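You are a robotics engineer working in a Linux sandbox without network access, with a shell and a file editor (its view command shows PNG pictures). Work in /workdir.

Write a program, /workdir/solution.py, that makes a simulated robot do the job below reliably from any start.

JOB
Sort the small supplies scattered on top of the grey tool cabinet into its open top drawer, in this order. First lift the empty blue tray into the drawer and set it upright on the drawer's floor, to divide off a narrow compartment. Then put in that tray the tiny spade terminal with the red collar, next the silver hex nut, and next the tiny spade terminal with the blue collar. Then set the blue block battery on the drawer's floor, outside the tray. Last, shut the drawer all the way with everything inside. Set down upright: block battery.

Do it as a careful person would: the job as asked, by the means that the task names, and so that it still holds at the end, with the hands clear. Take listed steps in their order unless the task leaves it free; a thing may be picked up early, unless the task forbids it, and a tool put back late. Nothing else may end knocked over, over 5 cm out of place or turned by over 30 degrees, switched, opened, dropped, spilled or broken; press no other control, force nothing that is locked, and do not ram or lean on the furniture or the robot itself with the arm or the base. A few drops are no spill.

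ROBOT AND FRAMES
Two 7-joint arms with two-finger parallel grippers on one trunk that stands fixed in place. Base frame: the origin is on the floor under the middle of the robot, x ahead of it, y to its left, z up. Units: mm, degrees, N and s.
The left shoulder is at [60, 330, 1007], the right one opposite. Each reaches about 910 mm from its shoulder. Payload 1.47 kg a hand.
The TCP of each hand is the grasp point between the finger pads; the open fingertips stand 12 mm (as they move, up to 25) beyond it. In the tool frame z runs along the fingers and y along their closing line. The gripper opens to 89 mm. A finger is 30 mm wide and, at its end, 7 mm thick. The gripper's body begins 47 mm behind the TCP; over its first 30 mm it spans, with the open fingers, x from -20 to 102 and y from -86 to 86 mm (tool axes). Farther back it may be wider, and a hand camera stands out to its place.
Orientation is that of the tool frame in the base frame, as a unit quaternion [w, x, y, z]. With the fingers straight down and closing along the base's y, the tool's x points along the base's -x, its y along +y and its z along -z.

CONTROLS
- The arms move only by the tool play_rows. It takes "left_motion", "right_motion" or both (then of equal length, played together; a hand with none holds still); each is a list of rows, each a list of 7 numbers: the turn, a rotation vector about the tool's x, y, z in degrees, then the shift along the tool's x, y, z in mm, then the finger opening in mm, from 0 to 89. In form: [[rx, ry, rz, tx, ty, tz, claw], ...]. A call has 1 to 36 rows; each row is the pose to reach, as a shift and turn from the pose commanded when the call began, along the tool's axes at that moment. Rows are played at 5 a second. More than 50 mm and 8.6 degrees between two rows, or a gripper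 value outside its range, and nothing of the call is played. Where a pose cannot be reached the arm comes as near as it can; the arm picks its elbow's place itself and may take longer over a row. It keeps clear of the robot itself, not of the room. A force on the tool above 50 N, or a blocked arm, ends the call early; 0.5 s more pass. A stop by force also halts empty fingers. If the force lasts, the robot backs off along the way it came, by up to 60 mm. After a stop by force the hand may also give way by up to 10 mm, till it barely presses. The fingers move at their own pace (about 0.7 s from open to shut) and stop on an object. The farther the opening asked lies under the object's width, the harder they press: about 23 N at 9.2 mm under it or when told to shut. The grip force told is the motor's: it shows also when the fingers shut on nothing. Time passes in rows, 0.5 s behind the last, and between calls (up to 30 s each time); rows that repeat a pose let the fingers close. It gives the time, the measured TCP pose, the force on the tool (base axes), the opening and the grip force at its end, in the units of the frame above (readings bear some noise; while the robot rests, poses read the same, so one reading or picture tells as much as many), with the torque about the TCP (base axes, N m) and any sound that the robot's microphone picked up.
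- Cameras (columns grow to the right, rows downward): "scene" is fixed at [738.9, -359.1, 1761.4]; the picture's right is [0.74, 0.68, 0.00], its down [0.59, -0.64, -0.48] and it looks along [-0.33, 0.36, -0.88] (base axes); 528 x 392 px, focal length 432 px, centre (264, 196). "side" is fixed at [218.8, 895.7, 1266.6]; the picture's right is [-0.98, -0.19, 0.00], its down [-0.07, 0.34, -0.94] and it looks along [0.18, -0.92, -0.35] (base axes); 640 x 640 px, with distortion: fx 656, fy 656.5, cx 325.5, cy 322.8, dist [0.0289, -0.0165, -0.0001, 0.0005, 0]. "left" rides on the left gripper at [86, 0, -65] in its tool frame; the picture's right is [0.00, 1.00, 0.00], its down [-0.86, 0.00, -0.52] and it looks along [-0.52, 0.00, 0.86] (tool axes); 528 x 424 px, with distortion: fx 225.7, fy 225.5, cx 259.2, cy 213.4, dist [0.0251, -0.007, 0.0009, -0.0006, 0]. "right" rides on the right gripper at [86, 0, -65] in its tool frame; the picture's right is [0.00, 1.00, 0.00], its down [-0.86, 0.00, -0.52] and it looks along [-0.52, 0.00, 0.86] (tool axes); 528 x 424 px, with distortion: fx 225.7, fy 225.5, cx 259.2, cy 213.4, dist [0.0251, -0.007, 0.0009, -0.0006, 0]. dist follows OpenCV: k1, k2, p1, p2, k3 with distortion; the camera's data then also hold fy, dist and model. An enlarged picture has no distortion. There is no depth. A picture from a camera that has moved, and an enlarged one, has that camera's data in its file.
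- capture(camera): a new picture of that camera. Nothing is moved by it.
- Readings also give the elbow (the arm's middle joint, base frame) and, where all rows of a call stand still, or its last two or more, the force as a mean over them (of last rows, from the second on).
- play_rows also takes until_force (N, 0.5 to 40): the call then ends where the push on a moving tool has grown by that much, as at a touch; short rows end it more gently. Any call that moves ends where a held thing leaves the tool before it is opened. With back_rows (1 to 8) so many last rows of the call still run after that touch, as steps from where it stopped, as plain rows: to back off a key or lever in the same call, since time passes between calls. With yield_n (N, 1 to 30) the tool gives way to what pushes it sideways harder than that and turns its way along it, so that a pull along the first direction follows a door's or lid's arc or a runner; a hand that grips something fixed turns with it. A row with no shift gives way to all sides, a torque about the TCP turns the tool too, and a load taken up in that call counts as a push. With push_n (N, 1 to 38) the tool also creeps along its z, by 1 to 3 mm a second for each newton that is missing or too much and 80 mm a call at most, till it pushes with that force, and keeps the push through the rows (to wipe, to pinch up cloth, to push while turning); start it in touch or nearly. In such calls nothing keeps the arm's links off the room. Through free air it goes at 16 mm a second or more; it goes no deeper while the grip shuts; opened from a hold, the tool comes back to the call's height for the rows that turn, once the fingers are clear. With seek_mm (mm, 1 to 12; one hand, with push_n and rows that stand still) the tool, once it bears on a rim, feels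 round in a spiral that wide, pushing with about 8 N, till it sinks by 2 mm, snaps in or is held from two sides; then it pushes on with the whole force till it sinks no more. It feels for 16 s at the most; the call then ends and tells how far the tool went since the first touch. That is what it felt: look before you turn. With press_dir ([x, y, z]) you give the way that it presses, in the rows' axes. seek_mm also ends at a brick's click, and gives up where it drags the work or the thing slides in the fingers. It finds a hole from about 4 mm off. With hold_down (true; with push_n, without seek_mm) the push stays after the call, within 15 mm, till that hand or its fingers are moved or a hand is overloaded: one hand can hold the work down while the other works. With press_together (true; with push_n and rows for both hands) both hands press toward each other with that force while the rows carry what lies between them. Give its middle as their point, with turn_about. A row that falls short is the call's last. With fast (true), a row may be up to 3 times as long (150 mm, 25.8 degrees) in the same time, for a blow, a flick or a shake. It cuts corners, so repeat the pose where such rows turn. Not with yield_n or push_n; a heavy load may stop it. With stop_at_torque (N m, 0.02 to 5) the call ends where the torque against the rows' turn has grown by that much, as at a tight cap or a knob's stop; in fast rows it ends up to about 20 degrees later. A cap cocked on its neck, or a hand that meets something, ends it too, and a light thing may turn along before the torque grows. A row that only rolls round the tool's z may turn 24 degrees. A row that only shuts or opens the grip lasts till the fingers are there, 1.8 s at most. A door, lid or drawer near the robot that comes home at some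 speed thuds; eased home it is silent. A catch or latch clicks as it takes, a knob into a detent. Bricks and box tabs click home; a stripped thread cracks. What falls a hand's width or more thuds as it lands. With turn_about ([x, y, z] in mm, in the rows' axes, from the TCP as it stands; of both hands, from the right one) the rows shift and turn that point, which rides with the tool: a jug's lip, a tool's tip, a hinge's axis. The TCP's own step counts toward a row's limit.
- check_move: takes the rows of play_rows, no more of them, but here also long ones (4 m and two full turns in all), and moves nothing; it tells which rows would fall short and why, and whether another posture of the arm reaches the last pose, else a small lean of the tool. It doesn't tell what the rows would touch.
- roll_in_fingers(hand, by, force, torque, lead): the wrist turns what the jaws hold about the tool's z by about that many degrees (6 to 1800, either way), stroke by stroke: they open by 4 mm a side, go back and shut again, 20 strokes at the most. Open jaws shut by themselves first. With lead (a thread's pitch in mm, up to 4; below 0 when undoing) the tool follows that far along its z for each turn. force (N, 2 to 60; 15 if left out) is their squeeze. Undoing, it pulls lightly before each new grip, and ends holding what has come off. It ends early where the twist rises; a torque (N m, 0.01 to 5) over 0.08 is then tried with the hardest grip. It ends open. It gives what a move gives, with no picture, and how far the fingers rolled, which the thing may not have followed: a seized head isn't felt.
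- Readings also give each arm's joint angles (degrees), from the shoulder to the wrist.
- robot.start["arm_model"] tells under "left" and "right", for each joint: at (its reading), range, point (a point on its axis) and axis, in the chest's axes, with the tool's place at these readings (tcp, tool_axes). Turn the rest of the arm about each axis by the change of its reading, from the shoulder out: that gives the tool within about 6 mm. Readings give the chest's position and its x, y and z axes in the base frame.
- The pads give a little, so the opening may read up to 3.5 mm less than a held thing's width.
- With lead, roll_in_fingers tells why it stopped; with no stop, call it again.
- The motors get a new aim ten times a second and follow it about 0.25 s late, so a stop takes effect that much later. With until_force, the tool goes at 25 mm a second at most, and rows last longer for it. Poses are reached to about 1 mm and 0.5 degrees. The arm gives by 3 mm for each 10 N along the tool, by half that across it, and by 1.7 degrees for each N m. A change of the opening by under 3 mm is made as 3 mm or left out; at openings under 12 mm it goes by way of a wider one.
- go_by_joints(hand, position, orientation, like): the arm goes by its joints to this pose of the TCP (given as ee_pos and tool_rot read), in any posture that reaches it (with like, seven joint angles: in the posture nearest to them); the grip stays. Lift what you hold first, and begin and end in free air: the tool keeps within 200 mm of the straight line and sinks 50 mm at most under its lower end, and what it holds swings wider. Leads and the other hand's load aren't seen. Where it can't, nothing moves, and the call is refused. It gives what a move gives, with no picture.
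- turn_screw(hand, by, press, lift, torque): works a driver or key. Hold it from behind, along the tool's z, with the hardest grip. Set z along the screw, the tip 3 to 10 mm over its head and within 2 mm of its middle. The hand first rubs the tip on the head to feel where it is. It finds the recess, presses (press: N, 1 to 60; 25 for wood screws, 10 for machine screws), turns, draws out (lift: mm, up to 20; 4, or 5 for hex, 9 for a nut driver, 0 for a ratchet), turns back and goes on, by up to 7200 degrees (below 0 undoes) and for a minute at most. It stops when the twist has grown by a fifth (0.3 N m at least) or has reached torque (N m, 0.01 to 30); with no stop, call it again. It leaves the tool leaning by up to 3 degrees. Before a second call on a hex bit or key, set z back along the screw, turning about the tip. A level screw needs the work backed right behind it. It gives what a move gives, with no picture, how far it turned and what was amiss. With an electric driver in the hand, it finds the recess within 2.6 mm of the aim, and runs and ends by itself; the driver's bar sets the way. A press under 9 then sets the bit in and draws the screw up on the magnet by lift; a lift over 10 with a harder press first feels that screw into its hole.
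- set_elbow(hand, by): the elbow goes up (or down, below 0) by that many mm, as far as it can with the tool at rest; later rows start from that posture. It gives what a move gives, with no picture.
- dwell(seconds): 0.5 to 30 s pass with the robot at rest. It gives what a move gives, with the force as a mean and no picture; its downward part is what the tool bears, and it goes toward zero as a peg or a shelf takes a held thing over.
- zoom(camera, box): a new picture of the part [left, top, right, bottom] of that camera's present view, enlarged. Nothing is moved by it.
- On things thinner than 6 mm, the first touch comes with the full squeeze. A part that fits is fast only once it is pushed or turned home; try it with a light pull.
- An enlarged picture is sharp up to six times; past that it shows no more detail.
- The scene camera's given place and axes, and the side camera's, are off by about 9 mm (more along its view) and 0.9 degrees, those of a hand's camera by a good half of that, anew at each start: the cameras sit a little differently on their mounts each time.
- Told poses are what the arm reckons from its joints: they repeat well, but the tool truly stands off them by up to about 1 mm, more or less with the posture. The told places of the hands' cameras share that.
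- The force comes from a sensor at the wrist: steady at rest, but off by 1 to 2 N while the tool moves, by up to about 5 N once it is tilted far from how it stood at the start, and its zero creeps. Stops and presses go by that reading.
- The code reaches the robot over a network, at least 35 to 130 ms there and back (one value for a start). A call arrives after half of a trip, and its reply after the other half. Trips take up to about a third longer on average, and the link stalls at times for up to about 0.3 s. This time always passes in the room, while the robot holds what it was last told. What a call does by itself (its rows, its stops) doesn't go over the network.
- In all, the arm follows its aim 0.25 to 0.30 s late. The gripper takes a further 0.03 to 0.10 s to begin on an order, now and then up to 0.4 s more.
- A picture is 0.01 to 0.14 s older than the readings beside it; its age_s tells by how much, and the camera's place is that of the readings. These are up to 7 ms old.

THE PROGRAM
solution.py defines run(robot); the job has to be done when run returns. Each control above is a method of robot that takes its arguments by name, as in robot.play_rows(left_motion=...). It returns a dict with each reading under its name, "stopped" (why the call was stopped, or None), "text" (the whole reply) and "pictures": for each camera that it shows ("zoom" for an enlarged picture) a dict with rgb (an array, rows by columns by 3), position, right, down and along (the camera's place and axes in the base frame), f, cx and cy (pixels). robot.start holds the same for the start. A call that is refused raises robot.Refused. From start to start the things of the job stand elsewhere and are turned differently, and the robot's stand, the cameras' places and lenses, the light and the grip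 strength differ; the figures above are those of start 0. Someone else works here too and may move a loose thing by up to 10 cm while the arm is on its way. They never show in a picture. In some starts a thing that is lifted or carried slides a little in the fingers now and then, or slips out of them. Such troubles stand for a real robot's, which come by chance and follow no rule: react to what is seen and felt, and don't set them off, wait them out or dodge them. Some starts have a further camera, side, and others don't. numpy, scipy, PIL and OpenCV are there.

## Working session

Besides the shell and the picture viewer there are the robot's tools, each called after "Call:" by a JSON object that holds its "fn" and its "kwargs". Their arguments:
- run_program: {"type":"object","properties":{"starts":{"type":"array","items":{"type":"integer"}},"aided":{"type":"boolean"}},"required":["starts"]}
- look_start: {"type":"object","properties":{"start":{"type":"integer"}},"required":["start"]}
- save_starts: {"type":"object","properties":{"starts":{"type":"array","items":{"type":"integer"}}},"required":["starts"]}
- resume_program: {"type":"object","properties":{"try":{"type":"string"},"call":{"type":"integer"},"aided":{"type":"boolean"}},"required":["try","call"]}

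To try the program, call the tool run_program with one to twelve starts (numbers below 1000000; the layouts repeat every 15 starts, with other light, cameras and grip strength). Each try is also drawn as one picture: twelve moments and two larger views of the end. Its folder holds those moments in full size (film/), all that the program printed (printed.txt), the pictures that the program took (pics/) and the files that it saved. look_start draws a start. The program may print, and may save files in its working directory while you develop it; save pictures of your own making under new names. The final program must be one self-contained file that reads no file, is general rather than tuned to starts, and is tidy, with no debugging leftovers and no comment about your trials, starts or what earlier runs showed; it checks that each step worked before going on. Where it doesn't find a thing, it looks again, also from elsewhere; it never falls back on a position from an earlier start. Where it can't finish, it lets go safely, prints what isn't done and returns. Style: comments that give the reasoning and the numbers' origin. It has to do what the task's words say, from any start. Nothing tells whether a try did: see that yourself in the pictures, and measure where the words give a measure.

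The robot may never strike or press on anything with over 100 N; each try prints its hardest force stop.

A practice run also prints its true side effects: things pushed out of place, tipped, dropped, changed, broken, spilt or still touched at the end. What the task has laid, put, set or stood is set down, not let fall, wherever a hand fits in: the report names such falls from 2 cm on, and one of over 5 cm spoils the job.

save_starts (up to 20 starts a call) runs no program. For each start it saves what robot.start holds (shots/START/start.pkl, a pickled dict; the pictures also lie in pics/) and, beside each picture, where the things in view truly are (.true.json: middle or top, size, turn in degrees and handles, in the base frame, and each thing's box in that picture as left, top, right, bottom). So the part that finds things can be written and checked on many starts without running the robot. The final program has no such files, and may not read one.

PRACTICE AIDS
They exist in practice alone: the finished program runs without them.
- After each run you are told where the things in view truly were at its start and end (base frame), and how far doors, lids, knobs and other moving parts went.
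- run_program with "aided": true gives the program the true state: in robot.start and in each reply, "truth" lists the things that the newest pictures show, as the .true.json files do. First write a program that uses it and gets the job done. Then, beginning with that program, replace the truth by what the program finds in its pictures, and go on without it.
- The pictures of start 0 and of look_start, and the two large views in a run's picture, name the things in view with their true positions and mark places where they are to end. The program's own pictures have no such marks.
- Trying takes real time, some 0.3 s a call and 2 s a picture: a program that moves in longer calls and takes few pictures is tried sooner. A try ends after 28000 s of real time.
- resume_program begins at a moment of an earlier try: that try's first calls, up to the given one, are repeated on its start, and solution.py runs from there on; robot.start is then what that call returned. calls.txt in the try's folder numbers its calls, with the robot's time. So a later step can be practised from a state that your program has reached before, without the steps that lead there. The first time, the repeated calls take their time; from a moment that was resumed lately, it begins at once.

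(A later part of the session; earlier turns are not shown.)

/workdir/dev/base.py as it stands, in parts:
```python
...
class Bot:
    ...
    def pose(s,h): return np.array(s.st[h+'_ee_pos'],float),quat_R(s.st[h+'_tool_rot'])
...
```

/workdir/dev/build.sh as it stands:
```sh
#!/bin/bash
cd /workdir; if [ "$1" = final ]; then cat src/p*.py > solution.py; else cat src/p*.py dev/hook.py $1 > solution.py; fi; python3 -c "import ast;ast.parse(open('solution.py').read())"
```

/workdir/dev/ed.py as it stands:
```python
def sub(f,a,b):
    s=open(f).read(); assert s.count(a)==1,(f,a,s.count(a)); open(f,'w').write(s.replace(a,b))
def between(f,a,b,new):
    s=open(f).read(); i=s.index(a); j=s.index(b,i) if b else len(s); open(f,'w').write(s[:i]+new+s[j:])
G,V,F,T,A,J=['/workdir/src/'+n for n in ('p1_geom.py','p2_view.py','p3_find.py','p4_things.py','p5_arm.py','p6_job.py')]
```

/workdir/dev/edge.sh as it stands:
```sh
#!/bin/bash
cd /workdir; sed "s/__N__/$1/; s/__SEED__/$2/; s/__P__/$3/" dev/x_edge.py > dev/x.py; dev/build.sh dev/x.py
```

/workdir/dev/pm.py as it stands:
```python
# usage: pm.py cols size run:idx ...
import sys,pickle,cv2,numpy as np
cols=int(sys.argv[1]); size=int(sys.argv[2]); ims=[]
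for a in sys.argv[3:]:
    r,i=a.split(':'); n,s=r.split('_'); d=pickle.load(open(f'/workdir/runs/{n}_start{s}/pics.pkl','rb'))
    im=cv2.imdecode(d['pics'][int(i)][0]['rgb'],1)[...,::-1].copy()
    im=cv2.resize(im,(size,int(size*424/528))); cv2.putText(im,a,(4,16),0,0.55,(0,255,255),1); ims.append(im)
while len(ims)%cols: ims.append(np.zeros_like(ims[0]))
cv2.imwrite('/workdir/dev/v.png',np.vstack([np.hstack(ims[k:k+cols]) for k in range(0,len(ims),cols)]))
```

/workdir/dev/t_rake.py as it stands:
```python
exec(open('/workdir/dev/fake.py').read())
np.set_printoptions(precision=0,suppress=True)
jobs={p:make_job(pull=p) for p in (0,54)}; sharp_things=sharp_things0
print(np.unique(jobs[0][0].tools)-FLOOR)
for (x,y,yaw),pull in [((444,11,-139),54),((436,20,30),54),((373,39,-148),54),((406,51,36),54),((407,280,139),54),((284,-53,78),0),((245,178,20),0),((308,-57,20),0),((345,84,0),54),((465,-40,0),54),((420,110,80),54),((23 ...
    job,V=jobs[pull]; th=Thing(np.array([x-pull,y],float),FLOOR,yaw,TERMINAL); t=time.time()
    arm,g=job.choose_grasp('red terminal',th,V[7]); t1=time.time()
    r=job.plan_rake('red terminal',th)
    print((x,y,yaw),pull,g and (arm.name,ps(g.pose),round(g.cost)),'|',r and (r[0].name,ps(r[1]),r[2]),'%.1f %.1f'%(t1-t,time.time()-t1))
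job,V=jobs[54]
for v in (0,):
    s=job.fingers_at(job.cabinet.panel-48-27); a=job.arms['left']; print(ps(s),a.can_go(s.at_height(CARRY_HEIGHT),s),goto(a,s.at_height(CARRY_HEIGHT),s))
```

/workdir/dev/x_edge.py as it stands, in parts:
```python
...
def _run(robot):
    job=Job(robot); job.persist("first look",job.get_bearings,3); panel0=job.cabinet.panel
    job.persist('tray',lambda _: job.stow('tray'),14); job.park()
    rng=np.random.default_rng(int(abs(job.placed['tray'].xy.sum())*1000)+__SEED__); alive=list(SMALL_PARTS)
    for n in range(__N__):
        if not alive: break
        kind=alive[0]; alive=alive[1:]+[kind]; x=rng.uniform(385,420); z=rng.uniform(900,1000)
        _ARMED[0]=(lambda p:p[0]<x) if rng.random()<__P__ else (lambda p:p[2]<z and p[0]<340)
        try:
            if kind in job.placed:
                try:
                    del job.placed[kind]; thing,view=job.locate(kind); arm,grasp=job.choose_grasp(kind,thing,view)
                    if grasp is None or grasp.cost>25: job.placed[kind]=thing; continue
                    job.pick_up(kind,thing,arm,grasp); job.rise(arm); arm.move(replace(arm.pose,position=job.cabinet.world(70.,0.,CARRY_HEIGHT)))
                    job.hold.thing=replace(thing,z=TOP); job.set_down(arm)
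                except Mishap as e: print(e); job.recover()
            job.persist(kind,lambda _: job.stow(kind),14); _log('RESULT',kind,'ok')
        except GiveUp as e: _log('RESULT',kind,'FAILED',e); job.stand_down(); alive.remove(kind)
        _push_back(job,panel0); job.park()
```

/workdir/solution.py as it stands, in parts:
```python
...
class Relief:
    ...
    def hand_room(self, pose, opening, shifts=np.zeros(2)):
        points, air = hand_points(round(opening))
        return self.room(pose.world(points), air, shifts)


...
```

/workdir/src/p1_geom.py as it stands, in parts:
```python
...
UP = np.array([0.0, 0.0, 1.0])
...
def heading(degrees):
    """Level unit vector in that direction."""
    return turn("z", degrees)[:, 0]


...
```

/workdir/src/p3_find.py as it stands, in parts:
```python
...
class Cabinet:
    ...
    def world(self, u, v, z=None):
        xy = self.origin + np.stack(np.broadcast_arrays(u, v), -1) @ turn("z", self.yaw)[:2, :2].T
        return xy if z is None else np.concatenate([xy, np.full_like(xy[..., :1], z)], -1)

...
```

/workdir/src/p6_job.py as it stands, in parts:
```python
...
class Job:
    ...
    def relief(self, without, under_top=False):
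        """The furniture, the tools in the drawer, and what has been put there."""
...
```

Call:
{"fn": "run_program", "kwargs": {"starts": [31,35,36,37,38,50]}}

```text
start 31: the program ran to its end; ended at 987 s after 456 calls; force stops 0; side effects: blue terminal was dropped, not set down; red terminal was dropped, not set down; nut was dropped, not set down; picture: runs/028_start31/film.png
truly, at the start (base frame, mm): small parts tray middle [618.0, 32.0, 971.0], turned -98.0 degrees; top tool cabinet drawer inside top [431.0, 60.0, 799.0], turned -90.0 degrees; red spade terminal middle [462.0, -7.0, 962.0], turned 81.0 degrees; hex nut middle [505.0, -49.0, 962.0], turned -5.0 degrees; blue spade terminal middle [539.0, -14.0, 962.0], turned -109.0 degrees; block battery middle [449.0, 148.0, 984.0], turned -143.0 degrees; top tool cabinet drawer middle [331.0, 60.0, 841.0], slid to 200.0 (shut 0.0, open 375.0)
truly, at the end (base frame, mm): small parts tray middle [284.0, 52.0, 810.0], turned 87.0 degrees; top tool cabinet drawer inside top [431.0, 60.0, 799.0], turned -90.0 degrees; red spade terminal middle [275.0, 26.0, 805.0], turned -179.0 degrees; hex nut middle [282.0, 56.0, 805.0], turned 119.0 degrees; blue spade terminal middle [292.0, 88.0, 805.0], turned 82.0 degrees; block battery middle [449.0, 148.0, 984.0], turned -143.0 degrees; top tool cabinet drawer middle [331.0, 60.0, 841.0], slid to 200.2 (shut 0.0, open 375.0); alcohol bottle cap middle [600.0, 560.0, 968.0], turned -110.0 degrees; kitchen scale tare button middle [626.0, 231.0, 979.0], slid to -0.0 (shut 0.0, open 2.0); kitchen scale middle [710.0, 289.0, 969.0], turned -88.0 degrees
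truly, parts that move: top tool cabinet drawer slides from 0 (shut) to 375 (open) mm: 200 at the start, 200 to 250.7 on the way, 200.2 at the end; kitchen scale tare button slides from 0 (shut) to 2 (open) mm: -0 at the start, -0 to -0 on the way, -0 at the end; second tool cabinet drawer slides from 0 (shut) to 375 (open) mm: 0 at the start, 0 to 0 on the way, 0 at the end; third tool cabinet drawer slides from 0 (shut) to 375 (open) mm: 0 at the start, 0 to 0 on the way, 0 at the end

start 35: the program ran to its end; ended at 931 s after 480 calls; force stops 0; side effects: red terminal was dropped, not set down; nut was dropped, not set down; blue terminal was dropped, not set down; picture: runs/028_start35/film.png
truly, at the start (base frame, mm): small parts tray middle [635.0, -85.0, 971.0], turned 73.0 degrees; top tool cabinet drawer inside top [431.0, 60.0, 799.0], turned -90.0 degrees; red spade terminal middle [500.0, 148.0, 962.0], turned -100.0 degrees; hex nut middle [603.0, -194.0, 962.0], turned -29.0 degrees; blue spade terminal middle [528.0, -56.0, 962.0], turned 109.0 degrees; block battery middle [471.0, -185.0, 984.0], turned 48.0 degrees; top tool cabinet drawer middle [331.0, 60.0, 841.0], slid to 200.0 (shut 0.0, open 375.0); kitchen scale tare button middle [626.0, 43.0, 979.0], slid to -0.0 (shut 0.0, open 2.0)
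truly, at the end (base frame, mm): small parts tray middle [283.0, 44.0, 810.0], turned -90.0 degrees; top tool cabinet drawer inside top [431.0, 60.0, 799.0], turned -90.0 degrees; red spade terminal middle [340.0, -63.0, 802.0], turned 109.0 degrees; hex nut middle [296.0, 17.0, 805.0], turned 119.0 degrees; blue spade terminal middle [270.0, 12.0, 805.0], turned 13.0 degrees; block battery middle [471.0, -185.0, 984.0], turned 48.0 degrees; top tool cabinet drawer middle [331.0, 60.0, 841.0], slid to 200.4 (shut 0.0, open 375.0); hex key set middle [369.0, 115.0, 813.0], turned -72.0 degrees; marker pen middle [318.0, -72.0, 807.0], turned -109.0 degrees; tape measure middle [334.0, 273.0, 832.0], turned -105.0 degrees; kitchen scale tare button middle [626.0, 43.0, 979.0], slid to -0.0 (shut 0.0, open 2.0); flat screwdriver middle [532.0, -53.0, 814.0], turned -70.0 degrees; kitchen scale middle [710.0, 101.0, 969.0], turned -88.0 degrees; second tool cabinet drawer middle [531.0, 60.0, 694.0], slid to 0.0 (shut 0.0, open 375.0)
truly, parts that move: top tool cabinet drawer slides from 0 (shut) to 375 (open) mm: 200 at the start, 199.9 to 250.4 on the way, 200.4 at the end; kitchen scale tare button slides from 0 (shut) to 2 (open) mm: -0 at the start, -0 to -0 on the way, -0 at the end; second tool cabinet drawer slides from 0 (shut) to 375 (open) mm: 0 at the start, 0 to 0 on the way, 0 at the end; third tool cabinet drawer slides from 0 (shut) to 375 (open) mm: 0 at the start, 0 to 0 on the way, 0 at the end

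start 36: the program ran to its end; ended at 1112 s after 540 calls; force stops 0; side effects: blue terminal was dropped, not set down; red terminal was dropped, not set down; nut was dropped, not set down; picture: runs/028_start36/film.png
truly, at the start (base frame, mm): small parts tray middle [679.0, 7.0, 971.0], turned 13.0 degrees; top tool cabinet drawer inside top [431.0, 60.0, 799.0], turned -90.0 degrees; red spade terminal middle [653.0, 122.0, 962.0], turned -78.0 degrees; hex nut middle [469.0, 342.0, 962.0], turned -37.0 degrees; blue spade terminal middle [481.0, 194.0, 962.0], turned 115.0 degrees; block battery middle [564.0, -181.0, 984.0], turned 32.0 degrees; top tool cabinet drawer middle [331.0, 60.0, 841.0], slid to 200.0 (shut 0.0, open 375.0); kitchen scale tare button middle [626.0, 241.0, 979.0], slid to -0.0 (shut 0.0, open 2.0); tape measure middle [334.0, 273.0, 832.0], turned -105.0 degrees
truly, at the end (base frame, mm): small parts tray middle [279.0, 33.0, 810.0], turned -90.0 degrees; top tool cabinet drawer inside top [430.0, 60.0, 799.0], turned -90.0 degrees; red spade terminal middle [357.0, -227.0, 801.0], turned -179.0 degrees; hex nut middle [249.0, 39.0, 805.0], turned -129.0 degrees; blue spade terminal middle [278.0, 65.0, 805.0], turned -179.0 degrees; block battery middle [564.0, -181.0, 984.0], turned 32.0 degrees; top tool cabinet drawer middle [330.0, 60.0, 841.0], slid to 200.5 (shut 0.0, open 375.0); kitchen scale tare button middle [626.0, 241.0, 979.0], slid to -0.0 (shut 0.0, open 2.0); kitchen scale middle [710.0, 299.0, 969.0], turned -88.0 degrees
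truly, parts that move: top tool cabinet drawer slides from 0 (shut) to 375 (open) mm: 200 at the start, 199.9 to 250.8 on the way, 200.5 at the end; kitchen scale tare button slides from 0 (shut) to 2 (open) mm: -0 at the start, -0 to -0 on the way, -0 at the end; second tool cabinet drawer slides from 0 (shut) to 375 (open) mm: 0 at the start, 0 to 0 on the way, 0 at the end; third tool cabinet drawer slides from 0 (shut) to 375 (open) mm: 0 at the start, 0 to 0 on the way, 0 at the end

start 37: the program ran to its end; ended at 966 s after 474 calls; force stops 0; side effects: blue terminal was dropped, not set down; nut was dropped, not set down; red terminal was dropped, not set down; picture: runs/028_start37/film.png
truly, at the start (base frame, mm): small parts tray middle [675.0, -165.0, 971.0], turned -131.0 degrees; top tool cabinet drawer inside top [431.0, 10.0, 799.0], turned -90.0 degrees; red spade terminal middle [527.0, 228.0, 962.0], turned -110.0 degrees; hex nut middle [553.0, 160.0, 962.0], turned -82.0 degrees; blue spade terminal middle [682.0, -289.0, 962.0], turned 131.0 degrees; block battery middle [474.0, -217.0, 984.0], turned 83.0 degrees; top tool cabinet drawer middle [331.0, 10.0, 841.0], slid to 200.0 (shut 0.0, open 375.0); marker pen middle [321.0, -123.0, 808.0], turned -109.0 degrees; kitchen scale tare button middle [626.0, 15.0, 979.0], slid to -0.0 (shut 0.0, open 2.0)
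truly, at the end (base frame, mm): small parts tray middle [282.0, -1.0, 810.0], turned 90.0 degrees; top tool cabinet drawer inside top [430.0, 10.0, 799.0], turned -90.0 degrees; red spade terminal middle [270.0, 11.0, 805.0], turned 10.0 degrees; hex nut middle [283.0, -19.0, 805.0], turned -138.0 degrees; blue spade terminal middle [287.0, 38.0, 805.0], turned -180.0 degrees; block battery middle [474.0, -217.0, 984.0], turned 83.0 degrees; top tool cabinet drawer middle [330.0, 10.0, 841.0], slid to 201.3 (shut 0.0, open 375.0); alcohol bottle cap middle [600.0, 510.0, 968.0], turned -110.0 degrees; alcohol bottle middle [600.0, 510.0, 916.0], turned -110.0 degrees
truly, parts that move: top tool cabinet drawer slides from 0 (shut) to 375 (open) mm: 200 at the start, 200 to 251.3 on the way, 201.3 at the end; kitchen scale tare button slides from 0 (shut) to 2 (open) mm: -0 at the start, -0 to -0 on the way, -0 at the end; second tool cabinet drawer slides from 0 (shut) to 375 (open) mm: 0 at the start, 0 to 0 on the way, 0 at the end; third tool cabinet drawer slides from 0 (shut) to 375 (open) mm: 0 at the start, 0 to 0 on the way, 0 at the end

start 38: the program ran to its end; ended at 881 s after 419 calls; force stops 0; side effects: blue terminal was dropped, not set down; red terminal was dropped, not set down; nut was dropped, not set down; picture: runs/028_start38/film.png
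truly, at the start (base frame, mm): small parts tray middle [712.0, -65.0, 971.0], turned -67.0 degrees; top tool cabinet drawer inside top [431.0, 60.0, 799.0], turned -90.0 degrees; red spade terminal middle [517.0, 358.0, 962.0], turned 25.0 degrees; hex nut middle [440.0, 69.0, 962.0], turned -26.0 degrees; blue spade terminal middle [562.0, 12.0, 962.0], turned 80.0 degrees; block battery middle [539.0, -220.0, 984.0], turned -176.0 degrees; top tool cabinet drawer middle [331.0, 60.0, 841.0], slid to 200.0 (shut 0.0, open 375.0); kitchen scale tare button middle [655.0, 202.0, 979.0], slid to -0.0 (shut 0.0, open 2.0); marker pen middle [321.0, -73.0, 808.0], turned -109.0 degrees; tape measure middle [334.0, 273.0, 832.0], turned -105.0 degrees; flat screwdriver middle [533.0, -53.0, 814.0], turned -70.0 degrees
truly, at the end (base frame, mm): small parts tray middle [285.0, 50.0, 810.0], turned 90.0 degrees; top tool cabinet drawer inside top [432.0, 60.0, 799.0], turned -90.0 degrees; red spade terminal middle [279.0, 36.0, 805.0], turned -3.0 degrees; hex nut middle [290.0, 67.0, 805.0], turned -154.0 degrees; blue spade terminal middle [485.0, -39.0, 801.0], turned 37.0 degrees; block battery middle [539.0, -220.0, 984.0], turned -176.0 degrees; top tool cabinet drawer middle [332.0, 60.0, 841.0], slid to 199.2 (shut 0.0, open 375.0); kitchen scale tare button middle [655.0, 202.0, 979.0], slid to -0.0 (shut 0.0, open 2.0)
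truly, parts that move: top tool cabinet drawer slides from 0 (shut) to 375 (open) mm: 200 at the start, 199.1 to 250.6 on the way, 199.2 at the end; kitchen scale tare button slides from 0 (shut) to 2 (open) mm: -0 at the start, -0 to -0 on the way, -0 at the end; second tool cabinet drawer slides from 0 (shut) to 375 (open) mm: 0 at the start, 0 to 0 on the way, 0 at the end; third tool cabinet drawer slides from 0 (shut) to 375 (open) mm: 0 at the start, 0 to 0 on the way, 0 at the end

start 50: the program ran to its end; ended at 481 s after 248 calls; force stops 0; side effects: blue terminal was dropped, not set down; nut was dropped, not set down; picture: runs/028_start50/film.png
truly, at the start (base frame, mm): small parts tray middle [635.0, -85.0, 971.0], turned 74.0 degrees; top tool cabinet drawer inside top [431.0, 60.0, 799.0], turned -90.0 degrees; red spade terminal middle [500.0, 148.0, 962.0], turned -100.0 degrees; hex nut middle [603.0, -194.0, 962.0], turned -28.0 degrees; blue spade terminal middle [528.0, -56.0, 962.0], turned 109.0 degrees; block battery middle [471.0, -185.0, 984.0], turned 49.0 degrees; top tool cabinet drawer middle [331.0, 60.0, 841.0], slid to 200.0 (shut 0.0, open 375.0); kitchen scale tare button middle [626.0, 43.0, 979.0], slid to -0.0 (shut 0.0, open 2.0); hex key set middle [370.0, 115.0, 813.0], turned -72.0 degrees
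truly, at the end (base frame, mm): small parts tray middle [287.0, 48.0, 810.0], turned -90.0 degrees; top tool cabinet drawer inside top [432.0, 60.0, 799.0], turned -90.0 degrees; red spade terminal middle [293.0, 80.0, 806.0], turned -180.0 degrees; hex nut middle [287.0, 36.0, 805.0], turned 8.0 degrees; blue spade terminal middle [295.0, 67.0, 805.0], turned -90.0 degrees; block battery middle [471.0, -185.0, 984.0], turned 49.0 degrees; top tool cabinet drawer middle [332.0, 60.0, 841.0], slid to 198.8 (shut 0.0, open 375.0); hex key set middle [371.0, 115.0, 813.0], turned -72.0 degrees; tape measure middle [336.0, 273.0, 832.0], turned -105.0 degrees; marker pen middle [323.0, -73.0, 808.0], turned -109.0 degrees; kitchen scale tare button middle [626.0, 43.0, 979.0], slid to -0.0 (shut 0.0, open 2.0); flat screwdriver middle [534.0, -53.0, 814.0], turned -70.0 degrees; kitchen scale middle [710.0, 101.0, 969.0], turned -88.0 degrees
truly, parts that move: top tool cabinet drawer slides from 0 (shut) to 375 (open) mm: 200 at the start, 198.6 to 250.8 on the way, 198.8 at the end; kitchen scale tare button slides from 0 (shut) to 2 (open) mm: -0 at the start, -0 to -0 on the way, -0 at the end; second tool cabinet drawer slides from 0 (shut) to 375 (open) mm: 0 at the start, 0 to 0 on the way, 0 at the end; third tool cabinet drawer slides from 0 (shut) to 375 (open) mm: 0 at the start, 0 to 0 on the way, 0 at the end
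```

```bash
cd /workdir && python3 dev/drops.py runs/028* | cut -c1-420
```

```text
31:88 red@391,-44,1055 >409,-4/71 PULL >360,-4/71 RAKE(p0 r-18 -16,4) >346,-1/81 pick6 >T
31:223 nut@391,-18,1054 >389,-20/0 PULL >340,-19/0 pick0 >T
31:329 blue@393,-3,1055 >419,41/146 PULL >370,41/149 RAKE(p0 r-26 -39,-10) >331,33/152 pick5 >T
31:471 red@381,-45,1055 >338,-76/-125 PULL >289,-76/-124 RAKE(p0 r0 27,-7) >316,-83/-125 pick3 >T
31:608 nut@389,-46,1054 >386,-49/0 PULL >336,-49/0 pick0 >T
35:87 red@397,-44,1056 >338,40/109 PULL >288,40/110 RAKE(p0 r0 35,-9) >322,32/110 pick0 >T
35:220 nut@380,-32,1056 >377,-32/0 PULL >327,-32/0 [it is no longer where it was] >327,-32/0 pick1 >T
35:350 blue@376,12,1054 >385,-28/-34 PULL >335,-28/-34 pick3 >T
35:467 red@395,-45,1055 >341,-56/117 PULL >291,-56/125 norake [it is no longer where it was] >291,-56/126 RAKE(p0 r10 -4,2) FAILED the red terminal wa
36:84 red@383,-57,1054 >352,-225/-17 PULL >301,-225/-17 RAKE(p0 r-34 0,52) >303,-221/-14 RAKE(p0 r34 14,50) >306,-216/-6 RAKE(p0 r34 0,44) >306,-218/-5 RAKE(p0 r34 0,48) >306,-220/-1 RAKE(p0 r-34 0,48) >307,-223/1 RAKE(p0 r34 14,50) >307,-227/1 norake FAILED no hand can get at 
36:366 nut@371,-33,1057 >370,-33/0 PULL >322,-33/0 pick1 >T
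36:474 blue@380,-54,1055 >418,-36/-175 PULL >370,-36/-175 [stopped in row 3 (left hand)] >369,-19/-150 RAKE(p0 r-26 -27,7) >348,-12/-123 [it isn't in the fingers] >344,-11/-146 pick2 >T
36:709 blue@410,-58,1055 >373,-26/124 PULL >323,-26/124 pick6 >T
36:827 nut@389,-52,1054 >T
37:88 red@382,-99,1054 >261,-88/140 RAKE(p0 r-18 27,-7) >261,-88/136 RAKE(p0 r18 21,-12) >281,-100/135 RAKE(p0 r26 6,-6) >284,-103/135 norake PULL >234,-103/135 RAKE(p0 r-26 3,3) >235,-101/135 norake pick20 >T
37:313 nut@382,-91,1055 >459,-16/0 PULL >412,-16/0 RAKE(p0 r34 -52,0) >397,-16/0 RAKE(p0 r34 -46,-12) >352,-27/0 [it is no longer where it was] >351,-27/0 pick2 >T
37:512 blue@378,-31,1054 >386,-27/50 PULL >336,-27/51 pick0 >T
37:665 blue@404,-121,1054 >413,-39/-85 PULL >363,-39/-85 RAKE(p0 r18 -19,-5) >345,-43/-81 pick5 >T
38:89 red@392,-55,1056 >358,-66/3 PULL >309,-66/3 pick2 >T
38:202 nut@371,-24,1054 >366,-27/0 PULL >316,-27/0 pick4 >T
38:309 blue@382,-21,1056 >483,-40/-144 PULL >434,-40/-143 norake FAILED no hand can get at 
38:410 red@392,-63,1055 >376,-96/-56 PULL >325,-96/-56 pick0 >T
38:558 red@392,-64,1055 >376,38/22 PULL >326,38/22 [stopped in row 3 (left hand)] >327,24/62 pick0 >T
50:87 red@460,-84,1056 >488,-42/5 pick0 >T
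50:170 nut@381,-19,1055 >381,-19/0 PULL >330,-19/0 pick1 >T
50:277 blue@391,-24,1055 >375,-62/117 PULL >324,-62/117 pick2 >T
26 drops 3 failed
```

```bash
cd /workdir && sed -n 467,600p runs/028_start35/log.txt | grep "plan_grasp\|plan_rake\|> sight \[red\|uf2.5\|MISHAP\|follow_tray" | cut -c1-190 | head -32
```

```text
MISHAP forced slip
  > sight [red terminal left view92 Thing(391.4,-43.5 z799 yaw-177 s0.93 h5) 15] -> None 0.1s
  > sight [red terminal left view92 Thing(391.4,-43.5 z799 yaw-177 s0.93 h5) 120] -> Thing(345.9,-65.8 z802 yaw-67 s0.62 h5) 0.2s
  > sight [red terminal left view95 Thing(345.9,-65.8 z802 yaw-67 s0.62 h5) 15] -> Thing(340.9,-55.8 z802 yaw117 s0.78 h5) 0.1s
  > follow_tray [left view95] -> False 0.5s
  > plan_grasp [red terminal left Thing(340.9,-55.8 z799 yaw117 s0.78 h5) view95] -> None 0.5s
  > plan_grasp [red terminal right Thing(340.9,-55.8 z799 yaw117 s0.78 h5) view95] -> None 0.5s
  > sight [red terminal left view99 Thing(291.9,-55.8 z799 yaw117 s0.78 h5) 15] -> Thing(290.7,-56.5 z799 yaw125 s0.86 h5) 0.1s
  > follow_tray [left view99] -> False 0.4s
  > plan_grasp [red terminal left Thing(290.7,-56.5 z799 yaw125 s0.86 h5) view99] -> Grasp(Pose(286.8,-52.7,824.5 y-115 p-3 r0) o37 c30.5) 0.5s
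  > plan_grasp [red terminal right Thing(290.7,-56.5 z799 yaw125 s0.86 h5) view99] -> Grasp(Pose(287.9,-50.4,824.5 y65 p-3 r0) o37 c32.5) 0.5s
  > plan_rake [red terminal Thing(290.7,-56.5 z799 yaw125 s0.86 h5)] -> None 1.0s
  > sight [red terminal left view102 Thing(290.7,-56.5 z799 yaw125 s0.86 h5) 8] -> None 0.1s
MISHAP red terminal: it is no longer where it was seen
  > sight [red terminal left view104 Thing(290.7,-56.5 z799 yaw125 s0.86 h5) 15] -> None 0.1s
  > sight [red terminal left view104 Thing(290.7,-56.5 z799 yaw125 s0.86 h5) 120] -> Thing(291.5,-56.1 z802 yaw120 s0.53 h5) 0.2s
  > sight [red terminal left view107 Thing(291.5,-56.1 z802 yaw120 s0.53 h5) 15] -> Thing(290.9,-56.3 z802 yaw126 s0.84 h5) 0.1s
  > follow_tray [left view107] -> False 0.4s
  > plan_grasp [red terminal left Thing(290.9,-56.3 z799 yaw126 s0.84 h5) view107] -> Grasp(Pose(286.9,-52.6,824.5 y66 p3 r0) o37 c31.2) 0.5s
  > plan_grasp [red terminal right Thing(290.9,-56.3 z799 yaw126 s0.84 h5) view107] -> Grasp(Pose(287.9,-50.2,824.5 y66 p-3 r0) o37 c30.6) 0.5s
  > plan_rake [red terminal Thing(290.9,-56.3 z799 yaw126 s0.84 h5)] -> [right Pose(314.4,-72.9,825.4 y150 p0 r10) [-3.5  2.   0. ]] 1.1s
341 t736.3 r 10 uf2.5 [314.3, -73.1, 829.5] F [-0.7, -0.3, -0.2] w 0.0 22.7 q3 6 q4 141 q7 -101 ey -293 TOUCH
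  > sight [red terminal left view110 Thing(287.4,-54.3 z799 yaw126 s0.84 h5) 15] -> None 0.1s
  > sight [red terminal left view110 Thing(287.4,-54.3 z799 yaw126 s0.84 h5) 120] -> None 0.2s
  > sight [red terminal left view113 Thing(287.4,-54.3 z799 yaw126 s0.84 h5) 15] -> None 0.1s
  > sight [red terminal left view113 Thing(287.4,-54.3 z799 yaw126 s0.84 h5) 120] -> None 0.2s
  > sight [red terminal left view116 Thing(251.7,-7.3 z799 yaw0 s0.00 h5) 15] -> None 0.1s
  > sight [red terminal left view116 Thing(251.7,-7.3 z799 yaw0 s0.00 h5) 120] -> None 0.2s
  > sight [red terminal left view119 Thing(251.7,-147.3 z799 yaw0 s0.00 h5) 15] -> None 0.1s
  > sight [red terminal left view119 Thing(251.7,-147.3 z799 yaw0 s0.00 h5) 120] -> None 0.2s
  > sight [red terminal left view122 Thing(414.7,-7.2 z799 yaw0 s0.00 h5) 15] -> None 0.1s
  > sight [red terminal left view122 Thing(414.7,-7.2 z799 yaw0 s0.00 h5) 120] -> None 0.3s
```

```bash
cd /workdir && python3 dev/pm.py 4 320 028_35:100 028_35:103 028_35:105 028_35:111
```

```text
(no output)
```

View /workdir/dev/v.png

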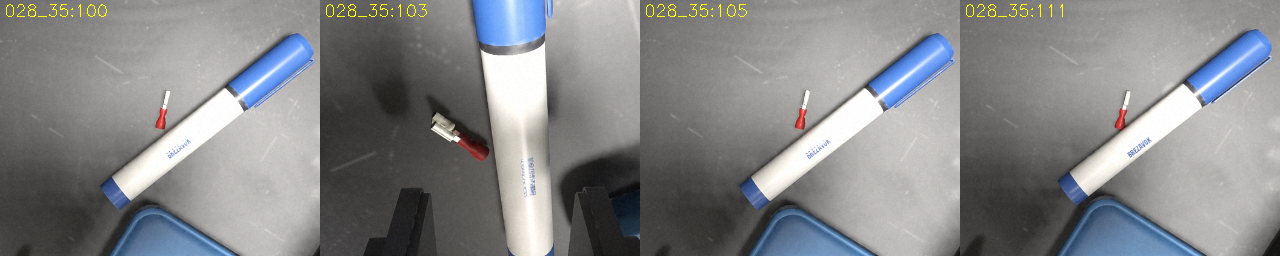

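View /workdir/dev/v.png

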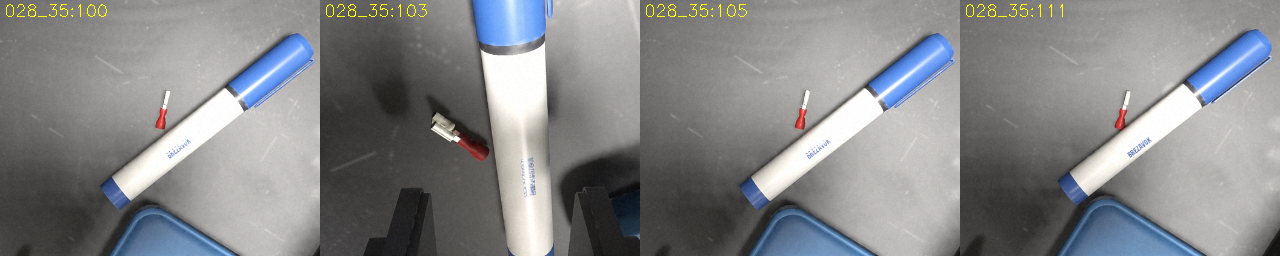

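```bash
cd /workdir && sed -i "s|sorted(glob.glob('runs/02\[23678\]_\*'))+sorted(glob.glob('runs/019_\*'))|[r for r in sorted(glob.glob('runs/02[013678]_*')+glob.glob('runs/01[5-9]_*')) if os.path.exists(r+'/pics.pkl')]|" dev/t_term.py && python3 dev/t_term.py 2>&1 | tail -3
```

```text
447
7
```

View /workdir/dev/v.png

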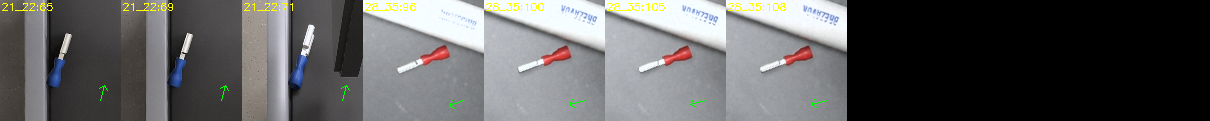

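```bash
cd /workdir && ls runs | cut -c1-3 | uniq -c | tr '\n' ' '; echo; for r in runs/00[5-9]_* runs/01[0-9]_* runs/02[234]_*; do if [ -f $r/printed.txt ] && ! grep -q "forced" $r/printed.txt; then t=$(grep -v "^Done\|^$\|^ the held" $r/printed.txt | cut -c1-75 | sed 's/stopped in row/row/; s/: the held thing.*/ SLIP/; s/ hand)/)/' | head -4 | tr '\n' '|'); [ -n "$t" ] && echo "${r:5} $t"; fi; done | cut -c1-230 | tail -42
```

```text
      1 002       1 003       8 005       1 006       6 007       1 008       3 009      12 010       3 011       4 012       5 013       4 014       4 015       3 016       4 017       6 018      12 019      10 020      10 021      12 022       3 023       1 024       5 025       1 026       6 027       6 028 
006_start0 battery: the battery isn't seen where it was put|Not done: the battery couldn't be put away|
007_start15 red terminal: row 4 (right) SLIP|Not done: row 4 (right) SLIP|
007_start16 blue terminal: row 31 (right) SLIP|Not done: row 31 (right) SLIP|
007_start17 tray: the tray isn't seen where it was put|Not done: the tray isn't seen where it was put|
007_start18 tray: the tray isn't seen where it was put|Not done: the tray isn't seen where it was put|
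007_start19 tray: the tray isn't in the fingers|Not done: the tray isn't in the fingers|
007_start20 red terminal: row 11 (right): the arm was blocked (forearm |Not done: row 11 (right): the arm was blocked (forearm on s|
009_start15 tray: it is no longer where it was seen|tray: it is no longer where it was seen|
009_start19 blue terminal: the hand met something on its way down|
010_start16 blue terminal: row 12 (right) SLIP|blue terminal: it is no longer where it was seen|blue terminal: it is no longer where it was seen|blue terminal: it is no longer where it was seen|
010_start23 blue terminal: the fingertips didn't meet the ground where it should be|blue terminal: the fingertips didn't meet the ground where it should be|
010_start28 tray: it is no longer where it was seen|
019_start30 tray: row 8 (right) SLIP|blue terminal: row 11 (left) SLIP|Not done (no hand can get at the blue terminal): the blue terminal isn't pu|
019_start37 tray: it is no longer where it was seen|
019_start41 tray: row 9 (left) SLIP|blue terminal: row 31 (left) SLIP|
022_start42 battery: row 5 (right) SLIP|battery: row 7 (right) SLIP|
022_start43 tray: it is no longer where it was seen|
022_start44 blue terminal: row 13 (left) SLIP|Not done (no hand can get at the blue terminal): the blue terminal isn't pu|
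022_start45 tray: it is no longer where it was seen|
022_start46 blue terminal: row 8 (right) SLIP|battery: it is no longer where it was seen|
022_start47 tray: it is no longer where it was seen|
022_start50 blue terminal: row 14 (right) SLIP|Not done (the blue terminal wasn't found): the blue terminal isn't put away|
022_start51 blue terminal: row 14 (left) SLIP|Not done (no hand can get at the blue terminal): the blue terminal isn't pu|
022_start52 red terminal: row 32 (left) SLIP|
023_start44 red terminal: row 16 (right) SLIP|Not done (no hand can get at the red terminal): the red terminal isn't put |
023_start50 red terminal: row 31 (left) SLIP|Not done (no hand can get at the red terminal): the red terminal isn't put |
023_start51 Not done (the blue terminal wasn't found): the blue terminal isn't put away|
024_start50 touch False|
```

```bash
cd /workdir && python3 - <<'E'
exec(open('/workdir/dev/ed.py').read())
between(J,'''    # A terminal is pressed on its collar''','''    for yaw, (pitch, roll) in product(range''','''    # A terminal is pressed on its collar or its lower blade, which may come anywhere under the
    # fingers' end (30 x 14 mm).  Pressing on a tall thing would tip it.
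    reach = (thing.size[0] - thing.size[1]) / 2.5 * heading(thing.yaw)
    tops = [(thing.middle - reach, 5.5), (thing.middle + reach, 2.5)] if thing.size[2] < 10 else []
    spots = np.array([(x, y, tip) for x, y in product((0, -7, 7, -13, 13), (0, -6, 6))])
''')
between(J,'''        pressing = [(top''','''        for side in (0, 90, 180, 270):
            way, width''','''        pressing = [((top - spot)[:2], 12 + 0.3 * np.linalg.norm(spot - edge) + 2 * spot[2] + 5.5 - height)
                    for spot, (top, height) in product(pose.world(spots) - thing.z * UP, tops) if spot[2] < height]
        pressing = [item for item in sorted(pressing, key=lambda item: item[1]) if relief.hand_room(pose, 0, item[0]) >= 1]
''')
E
sed -i 's/z=rng.uniform(900,1000)/z=rng.uniform(885,960)/' dev/x_edge.py; python3 dev/t_rake.py | cut -c1-170 && dev/edge.sh 12 3 0.0
```

```text
[-799.   14.   25.   43.   53.]
(444, 11, -139) 54 ('left', 'Pose(386,7,828 y-184 p-24 r0)', 41) | ('right', 'Pose(397,11,824 y90 p0 r-34)', array([-44.,   0.,   0.])) 1.1 1.8
(436, 20, 30) 54 ('left', 'Pose(387,23,828 y-182 p-24 r0)', 36) | ('right', 'Pose(392,20,825 y90 p0 r-26)', array([-48.,   0.,   0.])) 1.1 2.1
(373, 39, -148) 54 ('left', 'Pose(319,39,824 y-103 p0 r0)', 6) | None 0.3 1.1
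(406, 51, 36) 54 ('right', 'Pose(350,49,826 y126 p0 r-6)', 28) | ('left', 'Pose(363,58,826 y-60 p0 r18)', array([-24., -14.,  -0.])) 1.0 2.3
(407, 280, 139) 54 ('right', 'Pose(343,287,824 y149 p0 r0)', 7) | ('right', 'Pose(357,287,826 y150 p0 r-18)', array([ -8., -14.,   0.])) 0.8 2.2
(284, -53, 78) 0 ('left', 'Pose(292,-38,826 y-112 p0 r-6)', 23) | ('left', 'Pose(276,-53,826 y90 p0 r18)', array([ 4., -0.,  0.])) 1.0 2.1
(245, 178, 20) 0 None | None 1.1 1.2
(308, -57, 20) 0 None | ('left', 'Pose(303,-52,825 y75 p0 r10)', array([-19.,   5.,   0.])) 1.1 2.2
(345, 84, 0) 54 None | None 1.1 1.1
(465, -40, 0) 54 None | ('left', 'Pose(394,-42,824 y-120 p0 r34)', array([ -62., -107.,    0.])) 1.1 1.5
(420, 110, 80) 54 ('left', 'Pose(371,117,827 y-160 p-16 r0)', 34) | ('left', 'Pose(378,92,828 y-165 p-18 r0)', array([-29., 108.,   0.])) 1.2 1.4
(238, -100, 80) 0 None | None 1.0 1.2
Pose(98,62,937 y0 p0 r0) True (array([ 50., -45.,  28., 155.,  21.,  68.,  63.]), array([ -71.,  448., 1246.]))
```

Call:
{"fn": "run_program", "kwargs": {"starts": [33,39,40,43,45]}}

```text
start 33: the program ran to its end; ended at 457 s after 263 calls; force stops 0; side effects: none; picture: runs/029_start33/film.png
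truly, at the start (base frame, mm): small parts tray middle [637.0, -48.0, 971.0], turned 13.0 degrees; top tool cabinet drawer inside top [431.0, 60.0, 799.0], turned -90.0 degrees; red spade terminal middle [511.0, 45.0, 962.0], turned -27.0 degrees; hex nut middle [527.0, 155.0, 962.0], turned 26.0 degrees; blue spade terminal middle [595.0, -146.0, 962.0], turned 2.0 degrees; block battery middle [468.0, 18.0, 984.0], turned -16.0 degrees; top tool cabinet drawer middle [331.0, 60.0, 841.0], slid to 200.0 (shut 0.0, open 375.0); kitchen scale tare button middle [626.0, 121.0, 979.0], slid to -0.0 (shut 0.0, open 2.0); tape measure middle [334.0, 273.0, 832.0], turned -105.0 degrees; hex key set middle [370.0, 115.0, 813.0], turned -72.0 degrees; kitchen scale middle [710.0, 179.0, 969.0], turned -88.0 degrees
truly, at the end (base frame, mm): small parts tray middle [281.0, 45.0, 810.0], turned -89.0 degrees; top tool cabinet drawer inside top [431.0, 60.0, 799.0], turned -90.0 degrees; red spade terminal middle [275.0, 81.0, 805.0], turned -169.0 degrees; hex nut middle [258.0, 47.0, 805.0], turned 95.0 degrees; blue spade terminal middle [251.0, 54.0, 805.0], turned -123.0 degrees; block battery middle [468.0, 18.0, 984.0], turned -16.0 degrees; top tool cabinet drawer middle [331.0, 60.0, 841.0], slid to 200.0 (shut 0.0, open 375.0); hex key set middle [370.0, 115.0, 813.0], turned -72.0 degrees; tape measure middle [334.0, 273.0, 832.0], turned -105.0 degrees; marker pen middle [321.0, -73.0, 808.0], turned -109.0 degrees; kitchen scale tare button middle [626.0, 121.0, 979.0], slid to -0.0 (shut 0.0, open 2.0); kitchen scale middle [710.0, 179.0, 969.0], turned -88.0 degrees
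truly, parts that move: top tool cabinet drawer slides from 0 (shut) to 375 (open) mm: 200 at the start, 200 to 200 on the way, 200 at the end; kitchen scale tare button slides from 0 (shut) to 2 (open) mm: -0 at the start, -0 to -0 on the way, -0 at the end; second tool cabinet drawer slides from 0 (shut) to 375 (open) mm: 0 at the start, 0 to 0 on the way, 0 at the end; third tool cabinet drawer slides from 0 (shut) to 375 (open) mm: 0 at the start, 0 to 0 on the way, 0 at the end

start 39: the program ran to its end; ended at 526 s after 292 calls; force stops 0; side effects: none; picture: runs/029_start39/film.png
truly, at the start (base frame, mm): small parts tray middle [594.0, 68.0, 971.0], turned 141.0 degrees; top tool cabinet drawer inside top [431.0, 60.0, 799.0], turned -90.0 degrees; red spade terminal middle [444.0, 318.0, 962.0], turned -107.0 degrees; hex nut middle [646.0, 168.0, 962.0], turned -32.0 degrees; blue spade terminal middle [539.0, -80.0, 962.0], turned 96.0 degrees; block battery middle [483.0, 42.0, 984.0], turned 127.0 degrees; top tool cabinet drawer middle [331.0, 60.0, 841.0], slid to 200.0 (shut 0.0, open 375.0); tape measure middle [334.0, 273.0, 832.0], turned -105.0 degrees; kitchen scale tare button middle [626.0, 236.0, 979.0], slid to -0.0 (shut 0.0, open 2.0); hex key set middle [370.0, 115.0, 813.0], turned -72.0 degrees
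truly, at the end (base frame, mm): small parts tray middle [294.0, 50.0, 810.0], turned -90.0 degrees; top tool cabinet drawer inside top [431.0, 60.0, 799.0], turned -90.0 degrees; red spade terminal middle [318.0, 65.0, 805.0], turned -65.0 degrees; hex nut middle [288.0, 43.0, 805.0], turned 69.0 degrees; blue spade terminal middle [314.0, 100.0, 805.0], turned -72.0 degrees; block battery middle [483.0, 42.0, 984.0], turned 127.0 degrees; top tool cabinet drawer middle [331.0, 60.0, 841.0], slid to 200.0 (shut 0.0, open 375.0); hex key set middle [370.0, 115.0, 813.0], turned -72.0 degrees; tape measure middle [334.0, 273.0, 832.0], turned -105.0 degrees; marker pen middle [323.0, -73.0, 808.0], turned -113.0 degrees; kitchen scale tare button middle [626.0, 236.0, 979.0], slid to -0.0 (shut 0.0, open 2.0)
truly, parts that move: top tool cabinet drawer slides from 0 (shut) to 375 (open) mm: 200 at the start, 200 to 200 on the way, 200 at the end; kitchen scale tare button slides from 0 (shut) to 2 (open) mm: -0 at the start, -0 to -0 on the way, -0 at the end; second tool cabinet drawer slides from 0 (shut) to 375 (open) mm: 0 at the start, 0 to 0 on the way, 0 at the end; third tool cabinet drawer slides from 0 (shut) to 375 (open) mm: 0 at the start, 0 to 0 on the way, 0 at the end

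start 40: the program ran to its end; ended at 847 s after 488 calls; force stops 0; side effects: none; picture: runs/029_start40/film.png
truly, at the start (base frame, mm): small parts tray middle [620.0, -35.0, 971.0], turned 20.0 degrees; top tool cabinet drawer inside top [431.0, 60.0, 799.0], turned -90.0 degrees; red spade terminal middle [447.0, -46.0, 962.0], turned 25.0 degrees; hex nut middle [440.0, 164.0, 962.0], turned 170.0 degrees; blue spade terminal middle [443.0, -86.0, 962.0], turned -125.0 degrees; block battery middle [711.0, -241.0, 984.0], turned 95.0 degrees; top tool cabinet drawer middle [331.0, 60.0, 841.0], slid to 200.0 (shut 0.0, open 375.0); kitchen scale tare button middle [626.0, 74.0, 979.0], slid to -0.0 (shut 0.0, open 2.0); marker pen middle [321.0, -73.0, 808.0], turned -109.0 degrees; flat screwdriver middle [533.0, -53.0, 814.0], turned -70.0 degrees
truly, at the end (base frame, mm): small parts tray middle [276.0, 50.0, 810.0], turned 89.0 degrees; top tool cabinet drawer inside top [430.0, 60.0, 799.0], turned -90.0 degrees; red spade terminal middle [290.0, 97.0, 805.0], turned -59.0 degrees; hex nut middle [237.0, 47.0, 808.0], turned 89.0 degrees; blue spade terminal middle [277.0, 20.0, 806.0], turned -1.0 degrees; block battery middle [711.0, -241.0, 984.0], turned 95.0 degrees; top tool cabinet drawer middle [330.0, 60.0, 841.0], slid to 200.6 (shut 0.0, open 375.0); hex key set middle [369.0, 115.0, 813.0], turned -72.0 degrees; marker pen middle [321.0, -73.0, 808.0], turned -109.0 degrees; tape measure middle [334.0, 273.0, 832.0], turned -105.0 degrees; kitchen scale tare button middle [626.0, 74.0, 979.0], slid to -0.0 (shut 0.0, open 2.0); flat screwdriver middle [532.0, -53.0, 814.0], turned -70.0 degrees; kitchen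 scale middle [710.0, 132.0, 969.0], turned -88.0 degrees; second tool cabinet drawer middle [531.0, 60.0, 694.0], slid to 0.0 (shut 0.0, open 375.0)
truly, parts that move: top tool cabinet drawer slides from 0 (shut) to 375 (open) mm: 200 at the start, 200 to 250.3 on the way, 200.6 at the end; kitchen scale tare button slides from 0 (shut) to 2 (open) mm: -0 at the start, -0 to -0 on the way, -0 at the end; second tool cabinet drawer slides from 0 (shut) to 375 (open) mm: 0 at the start, 0 to 0 on the way, 0 at the end; third tool cabinet drawer slides from 0 (shut) to 375 (open) mm: 0 at the start, 0 to 0 on the way, 0 at the end

start 43: the program ran to its end; ended at 722 s after 426 calls; force stops 0; side effects: none; picture: runs/029_start43/film.png
truly, at the start (base frame, mm): small parts tray middle [608.0, -186.0, 971.0], turned 95.0 degrees; top tool cabinet drawer inside top [431.0, 60.0, 799.0], turned -90.0 degrees; red spade terminal middle [677.0, -13.0, 962.0], turned 24.0 degrees; hex nut middle [447.0, -76.0, 962.0], turned 84.0 degrees; blue spade terminal middle [526.0, 120.0, 962.0], turned -133.0 degrees; block battery middle [723.0, -111.0, 984.0], turned 73.0 degrees; top tool cabinet drawer middle [331.0, 60.0, 841.0], slid to 200.0 (shut 0.0, open 375.0); kitchen scale tare button middle [626.0, 109.0, 979.0], slid to -0.0 (shut 0.0, open 2.0); hex key set middle [370.0, 115.0, 813.0], turned -72.0 degrees; kitchen scale middle [710.0, 167.0, 969.0], turned -88.0 degrees; tape measure middle [334.0, 273.0, 832.0], turned -105.0 degrees
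truly, at the end (base frame, mm): small parts tray middle [288.0, 48.0, 810.0], turned -90.0 degrees; top tool cabinet drawer inside top [432.0, 60.0, 799.0], turned -90.0 degrees; red spade terminal middle [240.0, 89.0, 802.0], turned -91.0 degrees; hex nut middle [284.0, 46.0, 805.0], turned 162.0 degrees; blue spade terminal middle [290.0, 59.0, 807.0], turned 80.0 degrees; block battery middle [723.0, -111.0, 984.0], turned 73.0 degrees; top tool cabinet drawer middle [332.0, 60.0, 841.0], slid to 199.1 (shut 0.0, open 375.0); hex key set middle [371.0, 115.0, 813.0], turned -72.0 degrees; marker pen middle [330.0, -70.0, 808.0], turned -104.0 degrees; tape measure middle [335.0, 273.0, 832.0], turned -105.0 degrees; kitchen scale tare button middle [626.0, 109.0, 979.0], slid to -0.0 (shut 0.0, open 2.0); kitchen scale middle [710.0, 167.0, 969.0], turned -88.0 degrees
truly, parts that move: top tool cabinet drawer slides from 0 (shut) to 375 (open) mm: 200 at the start, 199.1 to 250.2 on the way, 199.1 at the end; kitchen scale tare button slides from 0 (shut) to 2 (open) mm: -0 at the start, -0 to -0 on the way, -0 at the end; second tool cabinet drawer slides from 0 (shut) to 375 (open) mm: 0 at the start, 0 to 0 on the way, 0 at the end; third tool cabinet drawer slides from 0 (shut) to 375 (open) mm: 0 at the start, 0 to 0 on the way, 0 at the end

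start 45: the program ran to its end; ended at 445 s after 244 calls; force stops 0; side effects: none; picture: runs/029_start45/film.png
truly, at the start (base frame, mm): small parts tray middle [645.0, -172.0, 971.0], turned -86.0 degrees; top tool cabinet drawer inside top [431.0, 60.0, 799.0], turned -90.0 degrees; red spade terminal middle [691.0, -38.0, 962.0], turned -138.0 degrees; hex nut middle [541.0, -165.0, 962.0], turned -175.0 degrees; blue spade terminal middle [566.0, 22.0, 962.0], turned -131.0 degrees; block battery middle [446.0, -210.0, 984.0], turned 24.0 degrees; top tool cabinet drawer middle [331.0, 60.0, 841.0], slid to 200.0 (shut 0.0, open 375.0); kitchen scale tare button middle [626.0, 75.0, 979.0], slid to -0.0 (shut 0.0, open 2.0); hex key set middle [370.0, 115.0, 813.0], turned -72.0 degrees; tape measure middle [334.0, 273.0, 832.0], turned -105.0 degrees; kitchen scale middle [710.0, 133.0, 969.0], turned -88.0 degrees
truly, at the end (base frame, mm): small parts tray middle [289.0, 50.0, 810.0], turned 90.0 degrees; top tool cabinet drawer inside top [431.0, 60.0, 799.0], turned -90.0 degrees; red spade terminal middle [266.0, 76.0, 805.0], turned 133.0 degrees; hex nut middle [323.0, 96.0, 805.0], turned 80.0 degrees; blue spade terminal middle [293.0, 88.0, 805.0], turned 175.0 degrees; block battery middle [446.0, -210.0, 984.0], turned 24.0 degrees; top tool cabinet drawer middle [331.0, 60.0, 841.0], slid to 200.1 (shut 0.0, open 375.0); hex key set middle [370.0, 115.0, 813.0], turned -72.0 degrees; tape measure middle [334.0, 273.0, 832.0], turned -105.0 degrees; marker pen middle [321.0, -73.0, 808.0], turned -109.0 degrees; kitchen scale tare button middle [626.0, 75.0, 979.0], slid to -0.0 (shut 0.0, open 2.0); kitchen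 scale middle [710.0, 133.0, 969.0], turned -88.0 degrees
truly, parts that move: top tool cabinet drawer slides from 0 (shut) to 375 (open) mm: 200 at the start, 200 to 250.5 on the way, 200.1 at the end; kitchen scale tare button slides from 0 (shut) to 2 (open) mm: -0 at the start, -0 to -0 on the way, -0 at the end; second tool cabinet drawer slides from 0 (shut) to 375 (open) mm: 0 at the start, 0 to 0 on the way, 0 at the end; third tool cabinet drawer slides from 0 (shut) to 375 (open) mm: 0 at the start, 0 to 0 on the way, 0 at the end
```

```bash
cd /workdir && python3 dev/drops.py runs/029* | grep -v "[0-9] >T$" | cut -c1-420
```

```text
40:438 nut@295,50,884 FAILED the nut wasn't foun
43:92 red@292,87,929 FAILED the red terminal wa
25 drops 2 failed
```

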